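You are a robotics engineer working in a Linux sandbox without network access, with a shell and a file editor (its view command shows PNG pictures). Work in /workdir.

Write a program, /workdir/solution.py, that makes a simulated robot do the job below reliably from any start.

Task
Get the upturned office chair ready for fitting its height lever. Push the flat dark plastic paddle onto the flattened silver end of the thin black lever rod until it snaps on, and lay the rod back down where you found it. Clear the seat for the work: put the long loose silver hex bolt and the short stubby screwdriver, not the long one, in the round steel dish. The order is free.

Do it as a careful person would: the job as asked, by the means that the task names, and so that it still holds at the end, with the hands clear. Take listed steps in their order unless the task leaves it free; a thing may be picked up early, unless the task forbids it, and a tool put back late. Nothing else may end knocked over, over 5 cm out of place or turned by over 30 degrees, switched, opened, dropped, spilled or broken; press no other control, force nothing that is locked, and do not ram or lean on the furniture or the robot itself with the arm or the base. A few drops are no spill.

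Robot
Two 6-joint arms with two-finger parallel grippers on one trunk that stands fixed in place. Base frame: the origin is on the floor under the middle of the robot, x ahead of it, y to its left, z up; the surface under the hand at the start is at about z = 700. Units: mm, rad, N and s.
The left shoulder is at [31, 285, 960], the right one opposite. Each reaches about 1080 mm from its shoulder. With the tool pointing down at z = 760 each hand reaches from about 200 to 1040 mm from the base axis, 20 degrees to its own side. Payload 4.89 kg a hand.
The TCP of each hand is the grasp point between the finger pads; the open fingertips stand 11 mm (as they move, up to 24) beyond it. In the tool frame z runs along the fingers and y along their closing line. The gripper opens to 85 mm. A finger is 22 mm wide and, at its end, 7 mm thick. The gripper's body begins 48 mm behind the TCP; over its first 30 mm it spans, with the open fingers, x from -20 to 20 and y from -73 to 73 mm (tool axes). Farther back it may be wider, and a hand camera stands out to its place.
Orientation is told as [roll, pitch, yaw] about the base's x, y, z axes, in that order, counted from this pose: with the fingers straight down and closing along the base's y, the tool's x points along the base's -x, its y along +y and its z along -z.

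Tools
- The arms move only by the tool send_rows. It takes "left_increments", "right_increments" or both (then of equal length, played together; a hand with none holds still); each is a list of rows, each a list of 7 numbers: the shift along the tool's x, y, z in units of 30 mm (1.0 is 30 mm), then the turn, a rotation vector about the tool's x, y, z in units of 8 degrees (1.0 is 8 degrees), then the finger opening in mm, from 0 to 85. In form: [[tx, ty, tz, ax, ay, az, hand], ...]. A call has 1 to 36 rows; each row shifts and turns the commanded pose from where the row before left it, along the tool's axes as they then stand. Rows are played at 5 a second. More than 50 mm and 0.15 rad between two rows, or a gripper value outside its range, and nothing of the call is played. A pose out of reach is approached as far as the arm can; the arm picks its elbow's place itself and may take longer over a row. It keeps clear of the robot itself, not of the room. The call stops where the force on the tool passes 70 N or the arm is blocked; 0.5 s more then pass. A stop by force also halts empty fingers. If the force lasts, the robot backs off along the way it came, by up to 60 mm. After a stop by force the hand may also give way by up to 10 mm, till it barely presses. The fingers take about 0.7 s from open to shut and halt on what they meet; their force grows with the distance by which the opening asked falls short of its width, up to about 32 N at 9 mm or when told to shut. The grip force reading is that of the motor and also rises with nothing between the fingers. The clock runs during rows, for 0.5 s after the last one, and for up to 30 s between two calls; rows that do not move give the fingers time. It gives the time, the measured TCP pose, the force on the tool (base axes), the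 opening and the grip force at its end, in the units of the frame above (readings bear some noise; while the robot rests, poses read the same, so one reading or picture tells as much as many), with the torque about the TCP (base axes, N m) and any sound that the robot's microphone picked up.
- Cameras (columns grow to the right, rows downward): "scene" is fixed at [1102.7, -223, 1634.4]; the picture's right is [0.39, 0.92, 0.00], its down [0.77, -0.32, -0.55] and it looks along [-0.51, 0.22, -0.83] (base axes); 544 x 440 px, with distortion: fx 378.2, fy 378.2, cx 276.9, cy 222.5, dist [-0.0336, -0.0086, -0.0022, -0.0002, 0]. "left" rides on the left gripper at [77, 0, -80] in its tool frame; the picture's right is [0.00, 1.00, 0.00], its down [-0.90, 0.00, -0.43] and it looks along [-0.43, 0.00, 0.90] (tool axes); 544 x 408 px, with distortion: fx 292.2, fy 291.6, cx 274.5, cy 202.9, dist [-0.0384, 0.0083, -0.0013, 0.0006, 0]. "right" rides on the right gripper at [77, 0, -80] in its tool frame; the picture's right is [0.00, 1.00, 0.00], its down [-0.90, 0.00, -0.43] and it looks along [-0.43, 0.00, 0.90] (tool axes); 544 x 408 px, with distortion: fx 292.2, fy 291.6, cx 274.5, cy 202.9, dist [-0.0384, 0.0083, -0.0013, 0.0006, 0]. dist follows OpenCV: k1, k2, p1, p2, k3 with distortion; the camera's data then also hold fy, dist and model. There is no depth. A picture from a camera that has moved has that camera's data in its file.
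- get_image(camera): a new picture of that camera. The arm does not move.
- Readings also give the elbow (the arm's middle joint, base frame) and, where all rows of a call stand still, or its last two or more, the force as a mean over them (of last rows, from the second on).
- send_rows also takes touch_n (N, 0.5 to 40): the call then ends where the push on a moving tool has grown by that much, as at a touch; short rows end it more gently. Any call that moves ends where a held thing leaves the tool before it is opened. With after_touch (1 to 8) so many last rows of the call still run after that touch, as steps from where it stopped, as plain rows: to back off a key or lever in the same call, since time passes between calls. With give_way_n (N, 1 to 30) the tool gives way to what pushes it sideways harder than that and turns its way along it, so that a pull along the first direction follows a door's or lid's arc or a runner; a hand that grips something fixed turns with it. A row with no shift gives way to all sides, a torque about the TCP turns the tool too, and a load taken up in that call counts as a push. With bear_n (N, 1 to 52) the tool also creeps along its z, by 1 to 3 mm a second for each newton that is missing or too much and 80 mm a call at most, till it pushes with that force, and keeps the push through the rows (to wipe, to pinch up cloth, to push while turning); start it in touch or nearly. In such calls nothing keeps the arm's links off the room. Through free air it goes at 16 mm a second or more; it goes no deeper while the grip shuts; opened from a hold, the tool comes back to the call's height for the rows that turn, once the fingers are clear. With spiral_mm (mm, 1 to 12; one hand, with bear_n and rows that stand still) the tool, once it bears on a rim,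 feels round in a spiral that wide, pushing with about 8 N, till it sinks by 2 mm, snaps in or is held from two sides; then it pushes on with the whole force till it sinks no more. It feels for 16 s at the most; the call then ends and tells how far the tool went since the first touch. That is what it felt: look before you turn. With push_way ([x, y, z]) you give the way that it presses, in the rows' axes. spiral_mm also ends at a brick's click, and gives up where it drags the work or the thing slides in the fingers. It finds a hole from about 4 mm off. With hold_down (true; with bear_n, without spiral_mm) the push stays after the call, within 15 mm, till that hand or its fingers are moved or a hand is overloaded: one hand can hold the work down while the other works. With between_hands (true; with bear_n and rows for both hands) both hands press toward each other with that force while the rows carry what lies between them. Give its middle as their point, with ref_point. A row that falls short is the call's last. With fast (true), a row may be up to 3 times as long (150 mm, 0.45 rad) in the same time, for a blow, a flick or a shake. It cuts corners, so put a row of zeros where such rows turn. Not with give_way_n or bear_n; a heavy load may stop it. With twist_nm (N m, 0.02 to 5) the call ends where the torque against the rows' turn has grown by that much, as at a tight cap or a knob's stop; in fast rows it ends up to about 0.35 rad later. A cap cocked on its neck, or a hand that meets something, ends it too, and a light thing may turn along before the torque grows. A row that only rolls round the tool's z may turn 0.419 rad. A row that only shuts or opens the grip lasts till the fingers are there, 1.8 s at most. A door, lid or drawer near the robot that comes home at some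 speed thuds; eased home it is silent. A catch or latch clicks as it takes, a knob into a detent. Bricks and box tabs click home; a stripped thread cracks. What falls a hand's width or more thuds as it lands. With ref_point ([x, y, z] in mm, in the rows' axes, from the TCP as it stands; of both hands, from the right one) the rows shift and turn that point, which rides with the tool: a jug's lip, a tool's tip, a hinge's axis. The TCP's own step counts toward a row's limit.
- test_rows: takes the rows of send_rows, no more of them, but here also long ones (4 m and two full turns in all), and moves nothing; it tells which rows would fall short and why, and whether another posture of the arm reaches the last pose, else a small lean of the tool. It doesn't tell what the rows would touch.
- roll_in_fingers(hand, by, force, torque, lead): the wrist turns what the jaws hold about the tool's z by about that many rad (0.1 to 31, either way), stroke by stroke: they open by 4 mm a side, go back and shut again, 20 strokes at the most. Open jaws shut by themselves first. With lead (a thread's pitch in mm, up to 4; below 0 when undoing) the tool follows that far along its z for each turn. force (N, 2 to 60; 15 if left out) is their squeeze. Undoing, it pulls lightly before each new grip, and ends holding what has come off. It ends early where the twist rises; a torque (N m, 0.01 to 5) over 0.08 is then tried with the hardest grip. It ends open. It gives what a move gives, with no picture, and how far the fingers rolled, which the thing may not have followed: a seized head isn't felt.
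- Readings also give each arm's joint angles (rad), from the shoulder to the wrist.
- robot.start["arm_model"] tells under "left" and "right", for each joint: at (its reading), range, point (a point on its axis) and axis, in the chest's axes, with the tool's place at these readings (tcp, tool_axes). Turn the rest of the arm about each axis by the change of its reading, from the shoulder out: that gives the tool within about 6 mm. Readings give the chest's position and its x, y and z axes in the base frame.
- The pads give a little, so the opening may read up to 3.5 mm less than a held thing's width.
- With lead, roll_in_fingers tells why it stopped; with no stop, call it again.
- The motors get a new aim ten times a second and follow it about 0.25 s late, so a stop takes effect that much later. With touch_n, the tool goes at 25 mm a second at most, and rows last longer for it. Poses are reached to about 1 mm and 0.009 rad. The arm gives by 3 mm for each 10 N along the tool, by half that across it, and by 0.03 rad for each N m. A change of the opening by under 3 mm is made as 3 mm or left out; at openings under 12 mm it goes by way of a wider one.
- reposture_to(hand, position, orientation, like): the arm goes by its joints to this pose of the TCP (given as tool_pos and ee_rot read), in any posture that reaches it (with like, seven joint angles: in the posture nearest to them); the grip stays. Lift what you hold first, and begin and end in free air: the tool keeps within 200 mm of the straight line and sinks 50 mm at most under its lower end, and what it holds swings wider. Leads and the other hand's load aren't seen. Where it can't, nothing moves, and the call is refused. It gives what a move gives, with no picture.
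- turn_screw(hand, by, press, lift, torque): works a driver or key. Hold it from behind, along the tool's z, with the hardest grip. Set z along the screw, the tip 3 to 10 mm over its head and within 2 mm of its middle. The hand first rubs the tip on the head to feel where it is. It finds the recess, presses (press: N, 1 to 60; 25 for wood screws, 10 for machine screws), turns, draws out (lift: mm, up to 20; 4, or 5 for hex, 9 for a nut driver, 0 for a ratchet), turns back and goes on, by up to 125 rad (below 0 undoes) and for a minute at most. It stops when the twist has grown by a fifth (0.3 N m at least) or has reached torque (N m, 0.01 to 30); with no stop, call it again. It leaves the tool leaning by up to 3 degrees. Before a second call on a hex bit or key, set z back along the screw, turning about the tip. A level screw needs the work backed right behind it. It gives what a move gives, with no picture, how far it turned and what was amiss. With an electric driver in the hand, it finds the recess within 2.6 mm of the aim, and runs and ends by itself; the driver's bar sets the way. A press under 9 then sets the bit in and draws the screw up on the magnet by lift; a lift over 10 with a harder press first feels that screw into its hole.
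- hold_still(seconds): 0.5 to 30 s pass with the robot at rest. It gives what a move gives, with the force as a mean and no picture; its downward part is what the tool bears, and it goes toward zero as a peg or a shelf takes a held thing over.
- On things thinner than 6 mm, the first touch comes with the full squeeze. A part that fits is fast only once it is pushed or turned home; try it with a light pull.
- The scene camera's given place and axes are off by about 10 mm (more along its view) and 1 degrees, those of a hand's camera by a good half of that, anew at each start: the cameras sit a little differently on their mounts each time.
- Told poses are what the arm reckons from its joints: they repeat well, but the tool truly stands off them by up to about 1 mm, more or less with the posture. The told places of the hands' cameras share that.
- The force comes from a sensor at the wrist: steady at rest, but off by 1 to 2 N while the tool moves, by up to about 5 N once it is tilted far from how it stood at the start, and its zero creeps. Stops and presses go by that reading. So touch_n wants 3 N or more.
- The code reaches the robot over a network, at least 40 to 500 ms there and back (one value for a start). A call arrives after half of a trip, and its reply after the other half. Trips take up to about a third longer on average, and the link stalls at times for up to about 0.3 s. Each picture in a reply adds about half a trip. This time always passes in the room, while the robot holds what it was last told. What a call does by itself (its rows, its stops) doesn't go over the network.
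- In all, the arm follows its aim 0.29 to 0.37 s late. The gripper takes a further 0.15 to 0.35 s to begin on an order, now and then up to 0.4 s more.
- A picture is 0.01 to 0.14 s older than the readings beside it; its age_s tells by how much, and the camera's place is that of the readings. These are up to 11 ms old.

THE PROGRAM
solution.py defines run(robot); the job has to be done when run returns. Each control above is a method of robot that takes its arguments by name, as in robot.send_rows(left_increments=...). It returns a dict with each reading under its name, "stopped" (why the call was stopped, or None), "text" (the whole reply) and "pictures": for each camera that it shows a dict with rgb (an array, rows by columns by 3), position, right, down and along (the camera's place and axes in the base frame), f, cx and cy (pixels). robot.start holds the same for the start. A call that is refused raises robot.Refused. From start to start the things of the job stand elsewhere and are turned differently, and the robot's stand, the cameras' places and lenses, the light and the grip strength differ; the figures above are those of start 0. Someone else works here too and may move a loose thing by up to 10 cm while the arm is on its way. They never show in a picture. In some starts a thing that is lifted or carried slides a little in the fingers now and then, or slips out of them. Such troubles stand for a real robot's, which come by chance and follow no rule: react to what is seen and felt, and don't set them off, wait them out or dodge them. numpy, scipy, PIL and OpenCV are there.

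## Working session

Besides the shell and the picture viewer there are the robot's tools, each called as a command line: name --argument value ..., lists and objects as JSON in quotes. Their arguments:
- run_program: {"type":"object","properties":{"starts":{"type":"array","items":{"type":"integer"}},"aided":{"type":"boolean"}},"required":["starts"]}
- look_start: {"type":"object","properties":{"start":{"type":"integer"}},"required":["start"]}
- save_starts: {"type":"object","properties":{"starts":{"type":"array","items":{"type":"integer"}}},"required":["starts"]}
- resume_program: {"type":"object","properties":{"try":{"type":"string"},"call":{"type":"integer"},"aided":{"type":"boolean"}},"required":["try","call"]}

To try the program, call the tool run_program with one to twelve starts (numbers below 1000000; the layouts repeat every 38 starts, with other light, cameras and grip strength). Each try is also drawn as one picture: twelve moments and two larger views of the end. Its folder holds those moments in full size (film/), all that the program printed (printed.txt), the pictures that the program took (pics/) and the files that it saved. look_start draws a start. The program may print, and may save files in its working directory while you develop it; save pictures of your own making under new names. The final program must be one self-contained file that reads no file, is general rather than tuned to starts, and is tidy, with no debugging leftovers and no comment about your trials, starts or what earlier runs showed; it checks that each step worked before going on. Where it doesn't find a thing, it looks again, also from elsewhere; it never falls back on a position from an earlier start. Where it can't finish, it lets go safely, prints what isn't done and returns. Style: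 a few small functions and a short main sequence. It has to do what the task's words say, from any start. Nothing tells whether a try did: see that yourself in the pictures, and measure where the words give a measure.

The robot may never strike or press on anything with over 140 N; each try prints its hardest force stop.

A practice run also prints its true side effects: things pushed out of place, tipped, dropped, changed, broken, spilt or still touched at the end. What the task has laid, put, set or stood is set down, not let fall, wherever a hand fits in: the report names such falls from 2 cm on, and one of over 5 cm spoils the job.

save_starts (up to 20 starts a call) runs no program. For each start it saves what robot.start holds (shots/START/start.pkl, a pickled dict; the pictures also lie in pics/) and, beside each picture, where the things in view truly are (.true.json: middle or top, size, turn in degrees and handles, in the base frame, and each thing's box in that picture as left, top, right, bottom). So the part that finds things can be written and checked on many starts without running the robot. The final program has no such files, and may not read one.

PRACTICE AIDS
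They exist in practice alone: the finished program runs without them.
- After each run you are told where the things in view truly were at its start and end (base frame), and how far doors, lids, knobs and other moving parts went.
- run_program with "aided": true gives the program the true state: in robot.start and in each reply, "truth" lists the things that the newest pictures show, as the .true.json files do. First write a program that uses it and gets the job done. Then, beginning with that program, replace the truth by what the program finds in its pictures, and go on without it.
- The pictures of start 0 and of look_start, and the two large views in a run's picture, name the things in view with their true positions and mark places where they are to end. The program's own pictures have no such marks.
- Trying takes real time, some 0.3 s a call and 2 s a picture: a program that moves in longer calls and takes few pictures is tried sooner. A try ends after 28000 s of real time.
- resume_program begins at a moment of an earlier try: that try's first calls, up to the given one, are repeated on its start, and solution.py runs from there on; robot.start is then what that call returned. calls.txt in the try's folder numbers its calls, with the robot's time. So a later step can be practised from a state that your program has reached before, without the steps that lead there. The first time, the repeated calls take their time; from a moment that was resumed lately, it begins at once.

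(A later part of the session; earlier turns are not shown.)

```bash
cd /workdir && cat src/g_grasp.py src/h_task.py
```

```text
# ---------------------------------------------------------------- picking up and setting down

Hold = namedtuple('Hold', 'along up width opening heading cost')
Hold.__doc__ = """Where on a thing the pads close, its width there, the opening that clears it, and the way across."""
HOLDS = {'bolt': [Hold(1, 6.7, 10, 28, 0, 0), Hold(-8, 7.3, 10, 28, 0, 8), Hold(11, 6, 10, 28, 0, 8),
                  Hold(1, 6.7, 10, 20, 0, 12), Hold(0, 6, 58, 76, 90, 30), Hold(0, 6, 58, 70, 90, 40)],
         'stubby': [Hold(-20, 15, 32, 52, 0, 0), Hold(-14, 15, 32, 43, 0, 12), Hold(27, 13, 5, 21, 0, 25)],
         'rod': [Hold(-20, 7.2, 8, 30, 0, 0)],
         'paddle': [Hold(-12, 7, 46, 66, 0, 0)]}
HOLDS['lever'] = HOLDS['rod']
TIP_GAP = 1.5       # between the fingertips and the surface under them
TOUCH = 6.          # the push that counts as a touch
GIVE = 30.          # leaves the surface under the fingers out of their clearance


class Grasp(namedtuple('Grasp', 'name hand hold tcp axes skew hover cost')):
    """The tool's pose in a thing's own frame. The closing fingers turn the thing by skew."""

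    def tool(self, place):
        """The tool's pose on the thing as it lies at a place."""
        pivot = np.array([self.hold.along, 0, 0])
        spin = turn('z', place.yaw + self.skew)
        return place.world(pivot) + (self.tcp - pivot) @ spin.T, spin @ self.axes

    @property
    def load(self):
        """The thing's balls in the tool frame."""
        balls = SHAPES[self.name]
        return np.c_[(balls[:, :3] - self.tcp) @ self.axes, balls[:, 3]]


def pad_poses(hold, flips, leans, rolls):
    """Tool poses in a thing's frame that set the pads as low as they can go, and how far they then reach past it."""
    axes = turn('z', hold.heading + flips) @ turn('x', rolls) @ tool_axes(0, leans)
    slope = np.abs(axes[:, 2])
    aside = 7 * np.minimum(slope[:, 0] / 0.5, 1)
    contact = np.max([finger_reach(gap) - (hold.up - TIP_GAP - (11 - aside) * slope[:, 0] - (gap / 2 + 7) * slope[:, 1])
                      / slope[:, 2] for gap in (hold.width, hold.opening)], 0)
    pad = np.stack([-np.sign(axes[:, 2, 0]) * aside, 0 * aside, contact], -1)
    return [hold.along, 0, hold.up] - np.einsum('nij,nj->ni', axes, pad), axes, finger_reach(hold.width) - contact


def tightness(clearance):
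    """The cost of having only this much room."""
    return np.where(clearance > 0, 4 * np.maximum(14 - clearance, 0), np.inf)


def grasps(body, name, place, leans=range(-60, 61, 10), rolls=range(-40, 41, 10), skews=range(-36, 37, 12)):
    """The ways to take a thing that lies at a place, best first."""
    found = []
    for hand, hold, skew in itertools.product(HANDS, HOLDS[name], skews):
        hold = hold._replace(opening=min(hold.opening + 0.3 * abs(skew), 85))
        flips, lean, roll = grid((0, 180), leans, rolls)
        tcps, axes, depth = pad_poses(hold, flips, lean, roll)
        points, frames = Grasp(name, hand, hold, tcps, axes, skew, 0, 0).tool(place)
        postures = body.arms[hand].postures(points, frames)
        usable = np.flatnonzero((depth > 2) & (body.arms[hand].unfold(postures)[2] > STRETCHED))

        def room(back, up=0):
            moved = body.arms[hand].postures((points - back * frames[:, :, 2] + up * UP)[usable], frames[usable])
            return body.clearance(hand, moved, hold.opening, NO_LOAD, alone=True, give=GIVE, ignore=name)

        if len(usable):
            near = np.minimum.reduce([room(0), room(0, 25), room(20), room(45)])
            hovers = np.where(np.minimum(room(70), room(90)) > 10, 90, 45)
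            costs = (0.4 * np.abs(lean) + np.abs(roll) + 6 * np.maximum(5 - depth, 0)
                     + 0.15 * effort(body.posture(hand), postures))[usable]
            costs += hold.cost + abs(skew) + tightness(near) + 0.1 * (90 - hovers)
            found += [Grasp(name, hand, hold, tcps[i], axes[i], skew, hover, cost)
                      for i, hover, cost in zip(usable, hovers, costs) if np.isfinite(cost)]
    return sorted(found, key=lambda grasp: grasp.cost)


def grips(body, grasp):
    """Whether the fingers stand as far apart as the thing would keep them."""
    return max(grasp.hold.width - 5, 1.2) < body.gap(grasp.hand) < grasp.hold.opening - 3


def check_hold(body, grasp):
    if not grips(body, grasp):
        raise Trouble(f'the {grasp.name} is not between the fingers')


def pick_up(body, grasp):
    """Hover over a thing, see that it still lies there, grip it and lift it."""
    name, hand, place = grasp.name, grasp.hand, body.room.things[grasp.name]
    tcp, axes = grasp.tool(place)
    if not body.reach(hand, body.arms[hand].postures(tcp - grasp.hover * axes[:, 2], axes)[0]):
        raise Trouble(f'no clear way to the {name}')
    seen = sight(body.room, body.look(hand), name, place, 30, place.z)
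    if seen.score < 0.8 * LOOKS[name].sure or seen.apart(place) > 10 or abs(wrap(seen.yaw - place.yaw)) > 12:
        raise Trouble(f'the {name} has moved')
    tcp, axes = grasp.tool(place)
    body.set_fingers(hand, grasp.hold.opening)
    if body.slide(hand, tcp - 20 * axes[:, 2], axes, touch_n=TOUCH) or body.slide(hand, tcp, step=2.5, touch_n=TOUCH):
        if np.linalg.norm(body.pose(hand)[0] - tcp) > 4:
            raise Trouble(f'something is in the way of the fingers at the {name}')
        body.slide(hand, body.pose(hand)[0] + TIP_GAP * UP)
    body.set_fingers(hand, 0)
    check_hold(body, grasp)
    body.held[hand], body.source[hand] = grasp, body.room.things.pop(name)
    body.found.setdefault(name, place)
    body.slide(hand, body.aim[hand][0] + 25 * UP, step=6.)
    check_hold(body, grasp)


def let_go(body, hand):
    """Open the fingers a little, draw them back the way they point, and open them wide."""
    grasp = body.held[hand]
    tcp, axes = body.pose(hand)
    if grasp:
        heading = axes @ grasp.axes.T
        x, y, z = tcp - heading @ grasp.tcp
        level = SEAT if off_seat(body.room.chair, np.array([x, y, z])) < 0 else BENCH
        body.room.things[grasp.name] = Place(x, y, level, np.degrees(np.arctan2(heading[1, 0], heading[0, 0])))
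        body.held[hand] = None
    body.set_fingers(hand, min(max(body.gap(hand), grasp.hold.width if grasp else 0) + 14, 85))
    ways = np.array([-70 * axes[:, 2], 70 * UP, -45 * axes[:, 2], 45 * UP, 25 * UP])
    steps = (tcp + np.multiply.outer(ways, [0.3, 0.6, 1]).swapaxes(1, 2)).reshape(-1, 3)
    postures = body.arms[hand].postures(steps, np.tile(axes, (len(steps), 1, 1)))
    room = body.clearance(hand, postures, give=GIVE, ignore=grasp and grasp.name).reshape(-1, 3).min(1)
    body.slide(hand, tcp + ways[np.argmax(np.minimum(room, 6))], step=8.)
    if body.clearance(hand, body.posture(hand)[None], 85.)[0] > 3:
        body.set_fingers(hand, 85)


def set_down(body, hand, tcp):
    """Lower what the hand holds to where it touches, at about this pose, and let go of it."""
    grasp = body.held[hand]
    touched = (body.slide(hand, tcp + 14 * UP, step=5., touch_n=TOUCH)
               or body.slide(hand, tcp - 12 * UP, step=1.5, touch_n=TOUCH / 1.5))
    check_hold(body, grasp)
    if not touched or body.pose(hand)[0][2] > tcp[2] + 22:
        body.slide(hand, body.pose(hand)[0] + 30 * UP)
        raise Trouble(f'the {grasp.name} did not come to rest where it should')
    body.slide(hand, body.pose(hand)[0] + 0.8 * UP)
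    let_go(body, hand)


def lay(body, hand, place):
    """Lay what the hand holds at a place."""
    tcp, axes = body.held[hand].tool(place)
    if not body.reach(hand, body.arms[hand].postures(tcp + 30 * UP, axes)[0]):
        raise Trouble(f'no clear way to lay the {body.held[hand].name} down')
    set_down(body, hand, tcp)


# ---------------------------------------------------------------- clearing the seat

def berth(body, grasp):
    """The best tool pose for setting a gripped thing down in the dish, or None."""
    dish, arm = body.room.things['dish'], body.arms[grasp.hand]
    yaws, easing, along, across = grid(range(-180, 180, 15), (0, .3, .6, 1), (-10, 0, 10), (0, -16, 16, -32, 32))
    slope = np.cross(grasp.axes[:, 2], -UP)
    frames = turn('z', yaws) @ Rotation.from_rotvec(np.outer(easing, slope)).as_matrix() @ grasp.axes
    balls = carried(np.r_[grasp.load, finger_balls(grasp.hold.width)], np.zeros((len(yaws), 3)), frames)
    middle = frames @ (([0, 0, grasp.hold.up] - grasp.tcp) @ grasp.axes)
    tcps = dish.point + np.einsum('nij,nj->ni', turn('z', yaws), np.c_[along, across, 0 * yaws]) - middle
    tcps[:, 2] = dish.z + 2 - (balls[..., 2] - balls[..., 3]).min(1)
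    drop = tcps[:, 2] + middle[:, 2] - dish.z - 2 - grasp.hold.up
    room = np.minimum.reduce([body.clearance(grasp.hand, arm.postures(tcps + up * UP, frames), grasp.hold.width + 14,
                                             grasp.load, alone=True, give=GIVE, ignore=grasp.name)
                              for up in (0, 25, OVER_DISH)])
    empty = all(dish.apart(body.room.things.get(name, (0, 0))) > 70 for name in FOR_THE_DISH)
    costs = (tightness(room) + np.where(drop < 13, 3 * np.maximum(drop, 0), np.inf) + empty * 0.8 * (32 - np.abs(across))
             + 0.3 * effort(body.posture(grasp.hand), arm.postures(tcps, frames)))
    best = np.argmin(costs)
    return (tcps[best], frames[best]) if np.isfinite(costs[best]) else None


OVER_DISH = 65.


def into_dish(body, name):
    """Take a loose thing to the dish and set it down there."""
    if 'dish' not in body.room.things:
        find(body, 'dish')
    options = grasps(body, name, find(body, name))
    grasp = next((grasp for grasp in options[:60] if berth(body, grasp)), None)
    if grasp is None:
        raise Trouble(f'no hand can take the {name} to the dish')
    hand = grasp.hand
    pick_up(body, grasp)
    for _ in range(4):
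        dish, pose = body.room.things['dish'], berth(body, grasp)
        if pose is None or not body.reach(hand, body.arms[hand].postures(pose[0] + OVER_DISH * UP, pose[1])[0]):
            raise Trouble(f'no clear way to the dish with the {name}')
        seen = sight(body.room, body.look(hand), 'dish', dish, 120)
        if seen.score < 0.6 * LOOKS['dish'].sure:
            find(body, 'dish')
        elif seen.apart(dish) > 8:
            body.room.things['dish'] = seen
        else:
            return set_down(body, hand, pose[0])
    raise Trouble('the dish does not stay in sight')


# ---------------------------------------------------------------- fitting the paddle

ROD_TIP = np.array([-136., 0., 2.6])        # on the rod as it lies, sloping down to its blade
ROD_SLOPE = 2.3
MOUTH = np.array([38.5, 0., 7.])            # of the paddle's socket
SOCKET = 41.                                # how deep the blade goes in
PUSH = 22.


def fitting_pose(grasp, site, depth=0.):
    """A hand's pose with the rod level and its tip at the site, or with the paddle pushed so deep onto it."""
    if grasp.name == 'rod':
        level = turn('y', ROD_SLOPE)
        tcp, axes = level @ (grasp.tcp - ROD_TIP), level @ grasp.axes
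    else:
        tcp, axes = grasp.tcp - MOUTH + [depth, 0, 0], grasp.axes
    return site.world(tcp), turn('z', site.yaw) @ axes


def plan_fitting(body, rod, paddle):
    """A grasp for the rod, one for the paddle, and a site over the bench at which both arms have room."""
    along, across, up, swing = grid((30, 70), (0, -60, 60), (30, 60), (0, -20, 20, -45, 45, -70, 70))
    sites = [Place(*point, rod.yaw + yaw) for point, yaw in zip(rod.world(np.c_[along, across, up]), swing)]
    effort_of_site = 0.05 * (along + np.abs(across)) + 0.3 * (up + np.abs(swing))

    def stances(grasp, poses):
        postures = body.arms[grasp.hand].postures(*map(np.array, zip(*poses)))
        links, own, _ = body.balls(grasp.hand, postures, grasp.hold.opening, NO_LOAD)
        room = body.clearance(grasp.hand, postures, grasp.hold.opening, grasp.load, alone=True)
        return np.concatenate([links, own], 1), room

    rod_grasps = grasps(body, 'rod', rod, (-30, -15, 0, 15, 30), [0], [0])
    paddle_grasps = grasps(body, 'paddle', paddle, (-35, -20, 0, 20, 35), [0], [0])
    known, body.room.things = body.room.things, {'dish': body.room.things['dish']} if 'dish' in body.room.things else {}
    rods = [(grasp, *stances(grasp, [fitting_pose(grasp, site) for site in sites])) for grasp in rod_grasps]
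    paddles = [(grasp, *stances(grasp, [fitting_pose(grasp, site, SOCKET) for site in sites]),
                stances(grasp, [fitting_pose(grasp, site, -25) for site in sites])[1]) for grasp in paddle_grasps]
    body.room.things = known
    plans = []
    for (first, balls, room), (second, other_balls, room_in, room_out) in itertools.product(rods, paddles):
        if first.hand != second.hand:
            tcp, axes = second.tool(paddle)
            picking = stances(second, [(tcp - back * axes[:, 2], axes) for back in (0, second.hover)])[0]
            apart = np.minimum(between(balls, other_balls), between(balls, np.concatenate(picking))) - 15
            costs = (first.cost + second.cost + effort_of_site + tightness(apart)
                     + tightness(np.minimum.reduce([room, room_in, room_out])))
            plans.append((costs.min(), first, second, sites[costs.argmin()]))
    plans = [plan for plan in plans if np.isfinite(plan[0])]
    if not plans:
        raise Trouble('there is no room to fit the paddle')
    return min(plans, key=lambda plan: plan[0])[1:]


def push_home(body, grasp, site):
    """Feel the paddle onto the blade and push until it snaps on."""
    hand, way = grasp.hand, turn('z', site.yaw)[:, 0]
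    tcp, axes = fitting_pose(grasp, site, -8)
    body.slide(hand, tcp, axes, step=6., touch_n=TOUCH)
    body.slide(hand, tcp + (SOCKET + 18) * way, step=1.8, touch_n=TOUCH / 1.5)
    for _ in range(4):
        if 'snap' in body.now['text']:
            break
        check_hold(body, grasp)
        if (body.pose(hand)[0] - tcp) @ way > SOCKET + 16:
            break
        body.slide(hand, body.pose(hand)[0] - 2 * way)
        body.play(hand, *([part] * 10 for part in body.aim[hand]),
                  bear_n=PUSH, spiral_mm=4, push_way=(way @ body.aim[hand][1]).tolist())
        body.aim = {hand: body.pose(hand) for hand in HANDS}
    return 'snap' in body.now['text']


def holds_fast(body, hand, way):
    """Ease off the push, then try the joint with a light pull."""
    for _ in range(24):
        body.slide(hand, body.aim[hand][0] - 1.2 * way)
        pull = (np.array(body.now[hand + '_force']) - body.now[other(hand) + '_force']) @ way / 2
        if 'pop' in body.now['text']:
            return False
        if pull > 4:
            body.slide(hand, body.aim[hand][0] + 2.4 * way)
            return True
    return False


def fit_paddle(body):
    """Hold the rod in one hand and push the paddle onto it with the other; the first hand keeps the lever."""
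    rod, paddle = find(body, 'rod'), find(body, 'paddle')
    first, second, site = plan_fitting(body, rod, paddle)
    way = turn('z', site.yaw)[:, 0]
    for grasp in (first, second):
        pick_up(body, grasp)
        if not body.reach(grasp.hand, body.arms[grasp.hand].postures(*fitting_pose(grasp, site, -25))[0]):
            raise Trouble(f'no clear way for the {grasp.name}')
    if not (push_home(body, second, site) and holds_fast(body, second.hand, way)):
        body.slide(second.hand, *fitting_pose(second, site, -25), step=3.)
        raise Trouble('the paddle did not snap on')
    body.held[first.hand] = first._replace(name='lever')
    let_go(body, second.hand)
    del body.room.things['paddle']
    body.park(second.hand)


def make_lever(body):
    fit_paddle(body)
    hand = next(hand for hand in HANDS if body.held[hand])
    lay(body, hand, body.found['rod'])


# ---------------------------------------------------------------- the job

def recover(body):
    """After a mishap: put back what the hands still hold, and draw them clear."""
    body.call('hold_still', seconds=0.5)
    for hand in sorted(HANDS, key=lambda hand: not body.held[hand] or body.held[hand].name != 'paddle'):
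        grasp = body.held[hand]
        if grasp and grips(body, grasp):
            lay(body, hand, body.source[hand])
        elif body.opening[hand] < 85:
            let_go(body, hand)


def persist(body, step, *arguments, tries=6):
    for _ in range(tries):
        try:
            step(body, *arguments)
            return True
        except Trouble as trouble:
            print(trouble)
            recover(body)
    return False


def run(robot):
    body = Body(robot)
    survey(body)
    for name in FOR_THE_DISH:
        persist(body, into_dish, name)
    persist(body, make_lever)
    for hand in HANDS:
        body.park(hand)
```

```bash
cd /workdir && cat dev/build.sh dev/debug.py dev/env.py dev/data.py dev/t.py dev/fakelib.py dev/fake.py dev/pics.py; ls runs | tail -20
```

```text
#!/bin/bash
cd /workdir; if [ "$1" = dbg ]; then cat src/*.py dev/debug.py > solution.py; else cat src/*.py > solution.py; fi; python3 -m py_compile solution.py; rm -rf __pycache__; wc -l solution.py


import time as _time, pickle as _pickle, traceback as _tb
_run = run
_NAMES = {'bolt': 'hex bolt', 'stubby': 'stubby screwdriver', 'dish': 'steel parts dish', 'rod': 'height lever rod', 'paddle': 'lever paddle', 'lever': 'height lever rod'}
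def run(robot):
    np.set_printoptions(precision=1, suppress=True, linewidth=200)
    out = open('log.txt', 'w'); G = globals(); S = {'truth': {}, 'n': 0, 'body': None}; views = []
    def log(*a): out.write(' '.join(map(str, a)) + '\n'); out.flush()
    def P(p): return 'None' if p is None else f'({p.x:.1f},{p.y:.1f},{p.z:.0f} y{p.yaw:.1f} s{p.score:.2f})'
    def T(n):
        t = S['truth'].get(_NAMES.get(n)); return '' if t is None else f"true {t['centre']} y{t.get('yaw')} tilt{t.get('tilt')}"
    class Spy:
        start = robot.start; Refused = robot.Refused
        def __getattr__(s, k):
            def f(**kw):
                r = getattr(robot, k)(**kw); S['n'] += 1
                if 'truth' in r and k == 'get_image': S['truth'] = {t['name']: t for t in r['truth']}
                if k == 'send_rows':
                    h = 'left' if 'left_increments' in kw else 'right'
                    extra = [l for l in r['text'].split('\n') if l and not l.startswith(('left', 'right', 'chest', 'time', 'truth'))]
                    opts = {a: b for a, b in kw.items() if 'incr' not in a and a != 'push_way'}
                    if extra or r['stopped'] or 'bear_n' in opts or kw[h + '_increments'][-1][6] == 0:
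                        log(f"   #{S['n']} t{r['time']:.0f} {h} {len(kw[h + '_increments'])}r", opts or '', np.array(r[h + '_tool_pos']), 'F', np.array(r[h + '_force']), 'gap', r[h + '_finger_gap'], r[h + '_grip_force'], ' '.join(extra)[:260])
                return r
            return f
    def wrapf(name, before=None, after=None):
        f = G[name]
        def g(*a, **k):
            if before: before(*a, **k)
            r = f(*a, **k)
            if after: after(r, *a, **k)
            return r
        G[name] = g
    def keep(r, room, view, name, centre, radius, level=None):
        log(f"  #{S['n']} sight {name} r{radius}", P(r), T(name))
        views.append((S['n'], name, view.picture, view.eye, view.axes, view.blockers, tuple(r), S['truth'].get(_NAMES[name])))
    def init(body, *a): S['body'] = body
    def inhand(body, *a):
        if 'truth' not in robot.start: return
        for h in HANDS:
            g = body.held[h]
            if g:
                for cam in (h, 'scene'):
                    body.robot.get_image(camera=cam); t = S['truth'].get(_NAMES[g.name])
                    if t:
                        tcp, ax = body.pose(h); R = ax @ g.axes.T
                        mid = {'bolt': 8.5, 'stubby': 16, 'rod': 8, 'lever': 8, 'paddle': 7}[g.name]
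                        log('   inhand', g.name, (np.array(t['centre']) - tcp) @ R + g.tcp - [0, 0, mid], 'dyaw', round(wrap(t['yaw'] + 90 * (g.name in ('rod', 'lever', 'paddle')) - np.degrees(np.arctan2(R[1, 0], R[0, 0]))), 1), 'tilt', t.get('tilt')); break
    wrapf('sight', after=keep)
    wrapf('survey', init, lambda r, body: log('chair', P(body.room.chair), 'mounts', body.mount['left'][:3], body.mount['right'][:3]))
    wrapf('pick_up', lambda body, g: log(f"#{S['n']} PICK {g.name} {g.hand} tilt{np.degrees(np.arccos(-g.axes[2,2])):.0f} roll{np.degrees(np.arcsin(g.axes[2,1])):.0f} sk{g.skew} {tuple(g.hold)} hv{g.hover} c{g.cost:.0f}"))
    wrapf('set_down', lambda body, hand, tcp: (log(f"#{S['n']} SET", tcp), inhand(body)))
    wrapf('push_home', lambda body, g, site: (log(f"#{S['n']} PUSH", P(site)), inhand(body)), lambda r, *a: log('pushed', r))
    wrapf('holds_fast', after=lambda r, *a: log('fast', r))
    wrapf('recover', lambda body: log(f"#{S['n']} RECOVER"))
    G['print'] = lambda *a: log('PRINT', *a)
    try: _run(Spy())
    except Exception: log(_tb.format_exc()); raise
    finally:
        log('cpu', round(_time.process_time())); _pickle.dump(views, open('views.pkl', 'wb'))
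import sys,re,pickle,json,glob,time,os; sys.path.insert(0,'/workdir/dev')
_src=''.join(open(f).read() for f in sorted(glob.glob('/workdir/src/*.py')))
exec(compile(_src,'solution','exec'))
import cam as C
from mont import mont
def true_chair(s):
    o,R=C.bench(s); p=o+R@[572,239.3,770]
    return Place(*p,np.degrees(np.arctan2(R[1,0],R[0,0]))+15.3)
def start_of(s): return pickle.load(open(f'/workdir/shots/{s}/start.pkl','rb'))
def start_views(s):
    st=start_of(s); bl=[]
    for h in HANDS:
        a=Arm(h,st); P=a.postures(st[h+'_tool_pos'],DOWN); ax,l,b=a.unfold(P)
        bl.append(l[0]); fb=np.r_[finger_balls(85)+[0,0,0,5],PALM_BALLS[:2]]; bl.append(carried(fb,P[:,:3],ax)[0])
    return [View(p,blockers=np.concatenate(bl)) for p in st['pictures'].values()]
def show(col,g=0.6):
    im=np.nan_to_num(np.exp(col)-6,nan=0).clip(0,255); im=(255*(im/255)**g).astype(np.uint8)[...,::-1].copy()
    im[np.isnan(col[...,0])]=(90,0,90); return im
exec(open('/workdir/dev/env.py').read())
np.set_printoptions(precision=2,suppress=True,linewidth=200)
RUNS=sorted(glob.glob('/workdir/runs/01[12]_start*'))
def load_run(d):
    log,mount=pickle.load(open(d+'/views.pkl','rb'))
    key=lambda p:tuple(np.round(np.array(p['position'],float),0))
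    who={key(json.load(open(f))):f.split('_')[-1][:-5] for f in glob.glob(d+'/pics/*.json') if 'true' not in f}
    out=[]
    for tag,pic,bl in log:
        h=who[key(pic)]
        v=View(pic,mount.get(h,np.zeros(6)),bl); v.tag=tag; v.hand=h; v.raw=View(pic,np.zeros(6),bl)
        out.append(v)
    return int(d.split('start')[-1]),out
NAMES={'bolt':'hex bolt','stubby':'stubby screwdriver','dish':'steel parts dish','rod':'height lever rod','paddle':'lever paddle'}
def true_place(s,n):
    o,R=C.bench(s); a=np.degrees(np.arctan2(R[1,0],R[0,0]))
    if n=='paddle': return Place(*(o+R@[55,-176,700]),a)
    if n=='rod': return Place(*(o+[0,0,700]),a)
    t=C.things(s)[NAMES[n]]
    return Place(*t['centre'][:2],700. if n=='dish' else 770.,t['yaw'])
def patch(v,pl,h,hu,hv,res):
    u,w=np.meshgrid(np.arange(-hu,hu,res),np.arange(-hv,hv,res))
    m=v.project(pl.world(np.stack([u,w,0*u+h],-1))).astype(np.float32)
    return C.gam(cv2.remap(v.picture['rgb'],m,None,cv2.INTER_CUBIC),0.7)[...,::-1].copy()
exec(open('/workdir/dev/data.py').read())
def err(f,t): 
    d=t.local(f.point); return f'({d[0]:5.1f},{d[1]:5.1f},{wrap(f.yaw-t.yaw):6.1f}) {f.score:.2f}'
names=sys.argv[1:]
for d in RUNS:
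    s,V=load_run(d); out=[]; t0=time.time()
    for n in names:
        if n=='chair':
            t=true_chair(s)
            f=locate([v.raw for v in V[:2]],n,[1000,0,SEAT],500); out.append(err(f,t))
            f=locate([v.raw for v in V[:3]],n,[1000,0,SEAT],500); out.append(err(f,t))
            f=locate([v for v in V if v.tag=='seat' or v.tag in('chair left','chair right')],n,f.point,30); out.append(err(f,t))
            continue
        t=true_place(s,n)
        for v in V:
            if v.tag=='near '+NAMES[n]:
                f=locate([v],n,t.point+[20,10,0],130)
                g=locate([v],n,t.point+[20,10,0],130,lambda p:np.hypot(p[...,0]-t.x,p[...,1]-t.y)>(30 if n!='rod' else 60))
                out.append(err(f,t)+f'/{g.score:.2f}')
    print(f'{s:2d}',' | '.join(out),f'{time.time()-t0:.1f}s')
"""kinematic stand-in with true perception, for planning checks"""
exec(open('/workdir/dev/data.py').read())
class Fake:
    Refused=RuntimeError
    def __init__(s,st):
        s.start=st; s.now={k:v for k,v in st.items() if k not in('pictures',)}; s.n=0; s.rows=0; s.body=None; s.worst=99
    def hold_still(s,**k): return s.now
    def send_rows(s,**k):
        s.n+=1; s.now=dict(s.now); s.now['stopped']=None; s.now['text']=''
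        for h in HANDS:
            rows=k.get(h+'_increments')
            if not rows: continue
            p=np.array(s.now[h+'_tool_pos'],float); R=Rotation.from_euler('xyz',s.now[h+'_ee_rot']).as_matrix()@DOWN
            for r in rows:
                r=np.array(r); assert np.linalg.norm(r[:3])*30<=50 and np.radians(np.linalg.norm(r[3:6])*8)<=0.15
                p=p+R@r[:3]*30; R=R@Rotation.from_rotvec(r[3:6]*8,degrees=True).as_matrix(); s.rows+=1
            s.now[h+'_tool_pos']=p; s.now[h+'_ee_rot']=Rotation.from_matrix(R@DOWN.T).as_euler('xyz')
            if rows[-1][6]>0: s.now[h+'_finger_gap']=rows[-1][6]
            else: s.now[h+'_finger_gap']=s.width[h]
        return s.now
def simulate(s,moved=None,verbose=True):
    st=start_of(s); f=Fake(st); f.width={}; b=Body(f); T={n:true_place(s,n)._replace(score=1) for n in NAMES}
    if moved: T.update(moved)
    G=globals(); notes=[]
    b.look=lambda cam:True
    G['sight']=lambda room,view,name,c,r,level=None:T[name]
    orig=G.setdefault('_orig',{k:G[k] for k in('pick_up','set_down','plan_fitting')})
    def pk(body,g):
        f.width[g.hand]=g.hold.width; z=g.axes[:,2]
        notes.append(f'{g.name}:{g.hand[0]} tilt{np.degrees(np.arccos(-z[2])):.0f} roll{np.degrees(np.arcsin(g.axes[2,1])):.0f} sk{g.skew} hd{g.hold.heading} hv{g.hover} c{g.cost:.0f}')
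        orig['pick_up'](body,g)
    def sd(body,hand,tcp): body.slide(hand,tcp); let_go(body,hand)
    def pf(body,r,p):
        a,c,site=orig['plan_fitting'](body,r,p); notes.append('site'+str(np.r_[r.local(site.point),site.yaw-r.yaw].round())); return a,c,site
    def ph(body,g,site): body.slide(g.hand,*fitting_pose(g,site,SOCKET)); return True
    G.update(pick_up=pk,set_down=sd,plan_fitting=pf,push_home=ph,holds_fast=lambda *a:True)
    for hand, arm in b.arms.items(): b.go(hand, arm.postures([430, -230 * arm.side, 1150], tool_axes(10 * arm.side, 35))[0])
    b.room.chair=true_chair(s); b.room.things=dict(T); t0=time.time()
    for step,a in ((into_dish,['bolt']),(into_dish,['stubby']),(make_lever,[])):
        try: step(b,*a)
        except Trouble as e:
            notes.append('FAIL '+str(e))
            try: recover(b)
            except Trouble as e: notes.append('FAIL2 '+str(e))
    try:
        for h in HANDS: b.park(h)
    except Trouble as e: notes.append('FAIL '+str(e))
    if verbose: print(s,' | '.join(notes),f'{f.n}c {f.rows}r {time.time()-t0:.0f}s',flush=True)
    return notes

def setup(s):
    st=start_of(s); f=Fake(st); f.width={}; b=Body(f); T={n:true_place(s,n)._replace(score=1) for n in NAMES}
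    for hand, arm in b.arms.items(): b.go(hand, arm.postures([430, -230 * arm.side, 1150], tool_axes(10 * arm.side, 35))[0])
    b.room.chair=true_chair(s); b.room.things=dict(T); return b,T
def desc(g): return f'{g.name}:{g.hand[0]} tilt{np.degrees(np.arccos(-g.axes[2,2])):.0f} roll{np.degrees(np.arcsin(g.axes[2,1])):.0f} camz{g.axes[2,0]:.2f} sk{g.skew} hd{g.hold.heading} hv{g.hover} c{g.cost:.0f}'
exec(open('/workdir/dev/fakelib.py').read())
if __name__=='__main__':
    for s in map(int,sys.argv[1:]): simulate(s)
import sys,glob; sys.path.insert(0,'/workdir/dev')
from mont import mont
d=sys.argv[1]; fs=[f for n in sys.argv[4:] for f in sorted(glob.glob(f'/workdir/runs/{d}/pics/{int(n):03d}_*.png'))]
mont(fs,'/workdir/v/m.png',int(sys.argv[2]),float(sys.argv[3]),[f.split('/')[-1][:-4] for f in fs])
006_start3
007_start3
008_start3
009_start3
010_start4
010_start9
011_start13
011_start29
011_start6
011_start9
012_start0
012_start17
012_start22
012_start26
012_start30
012_start32
012_start35
012_start4
013_start3
013_start4
```

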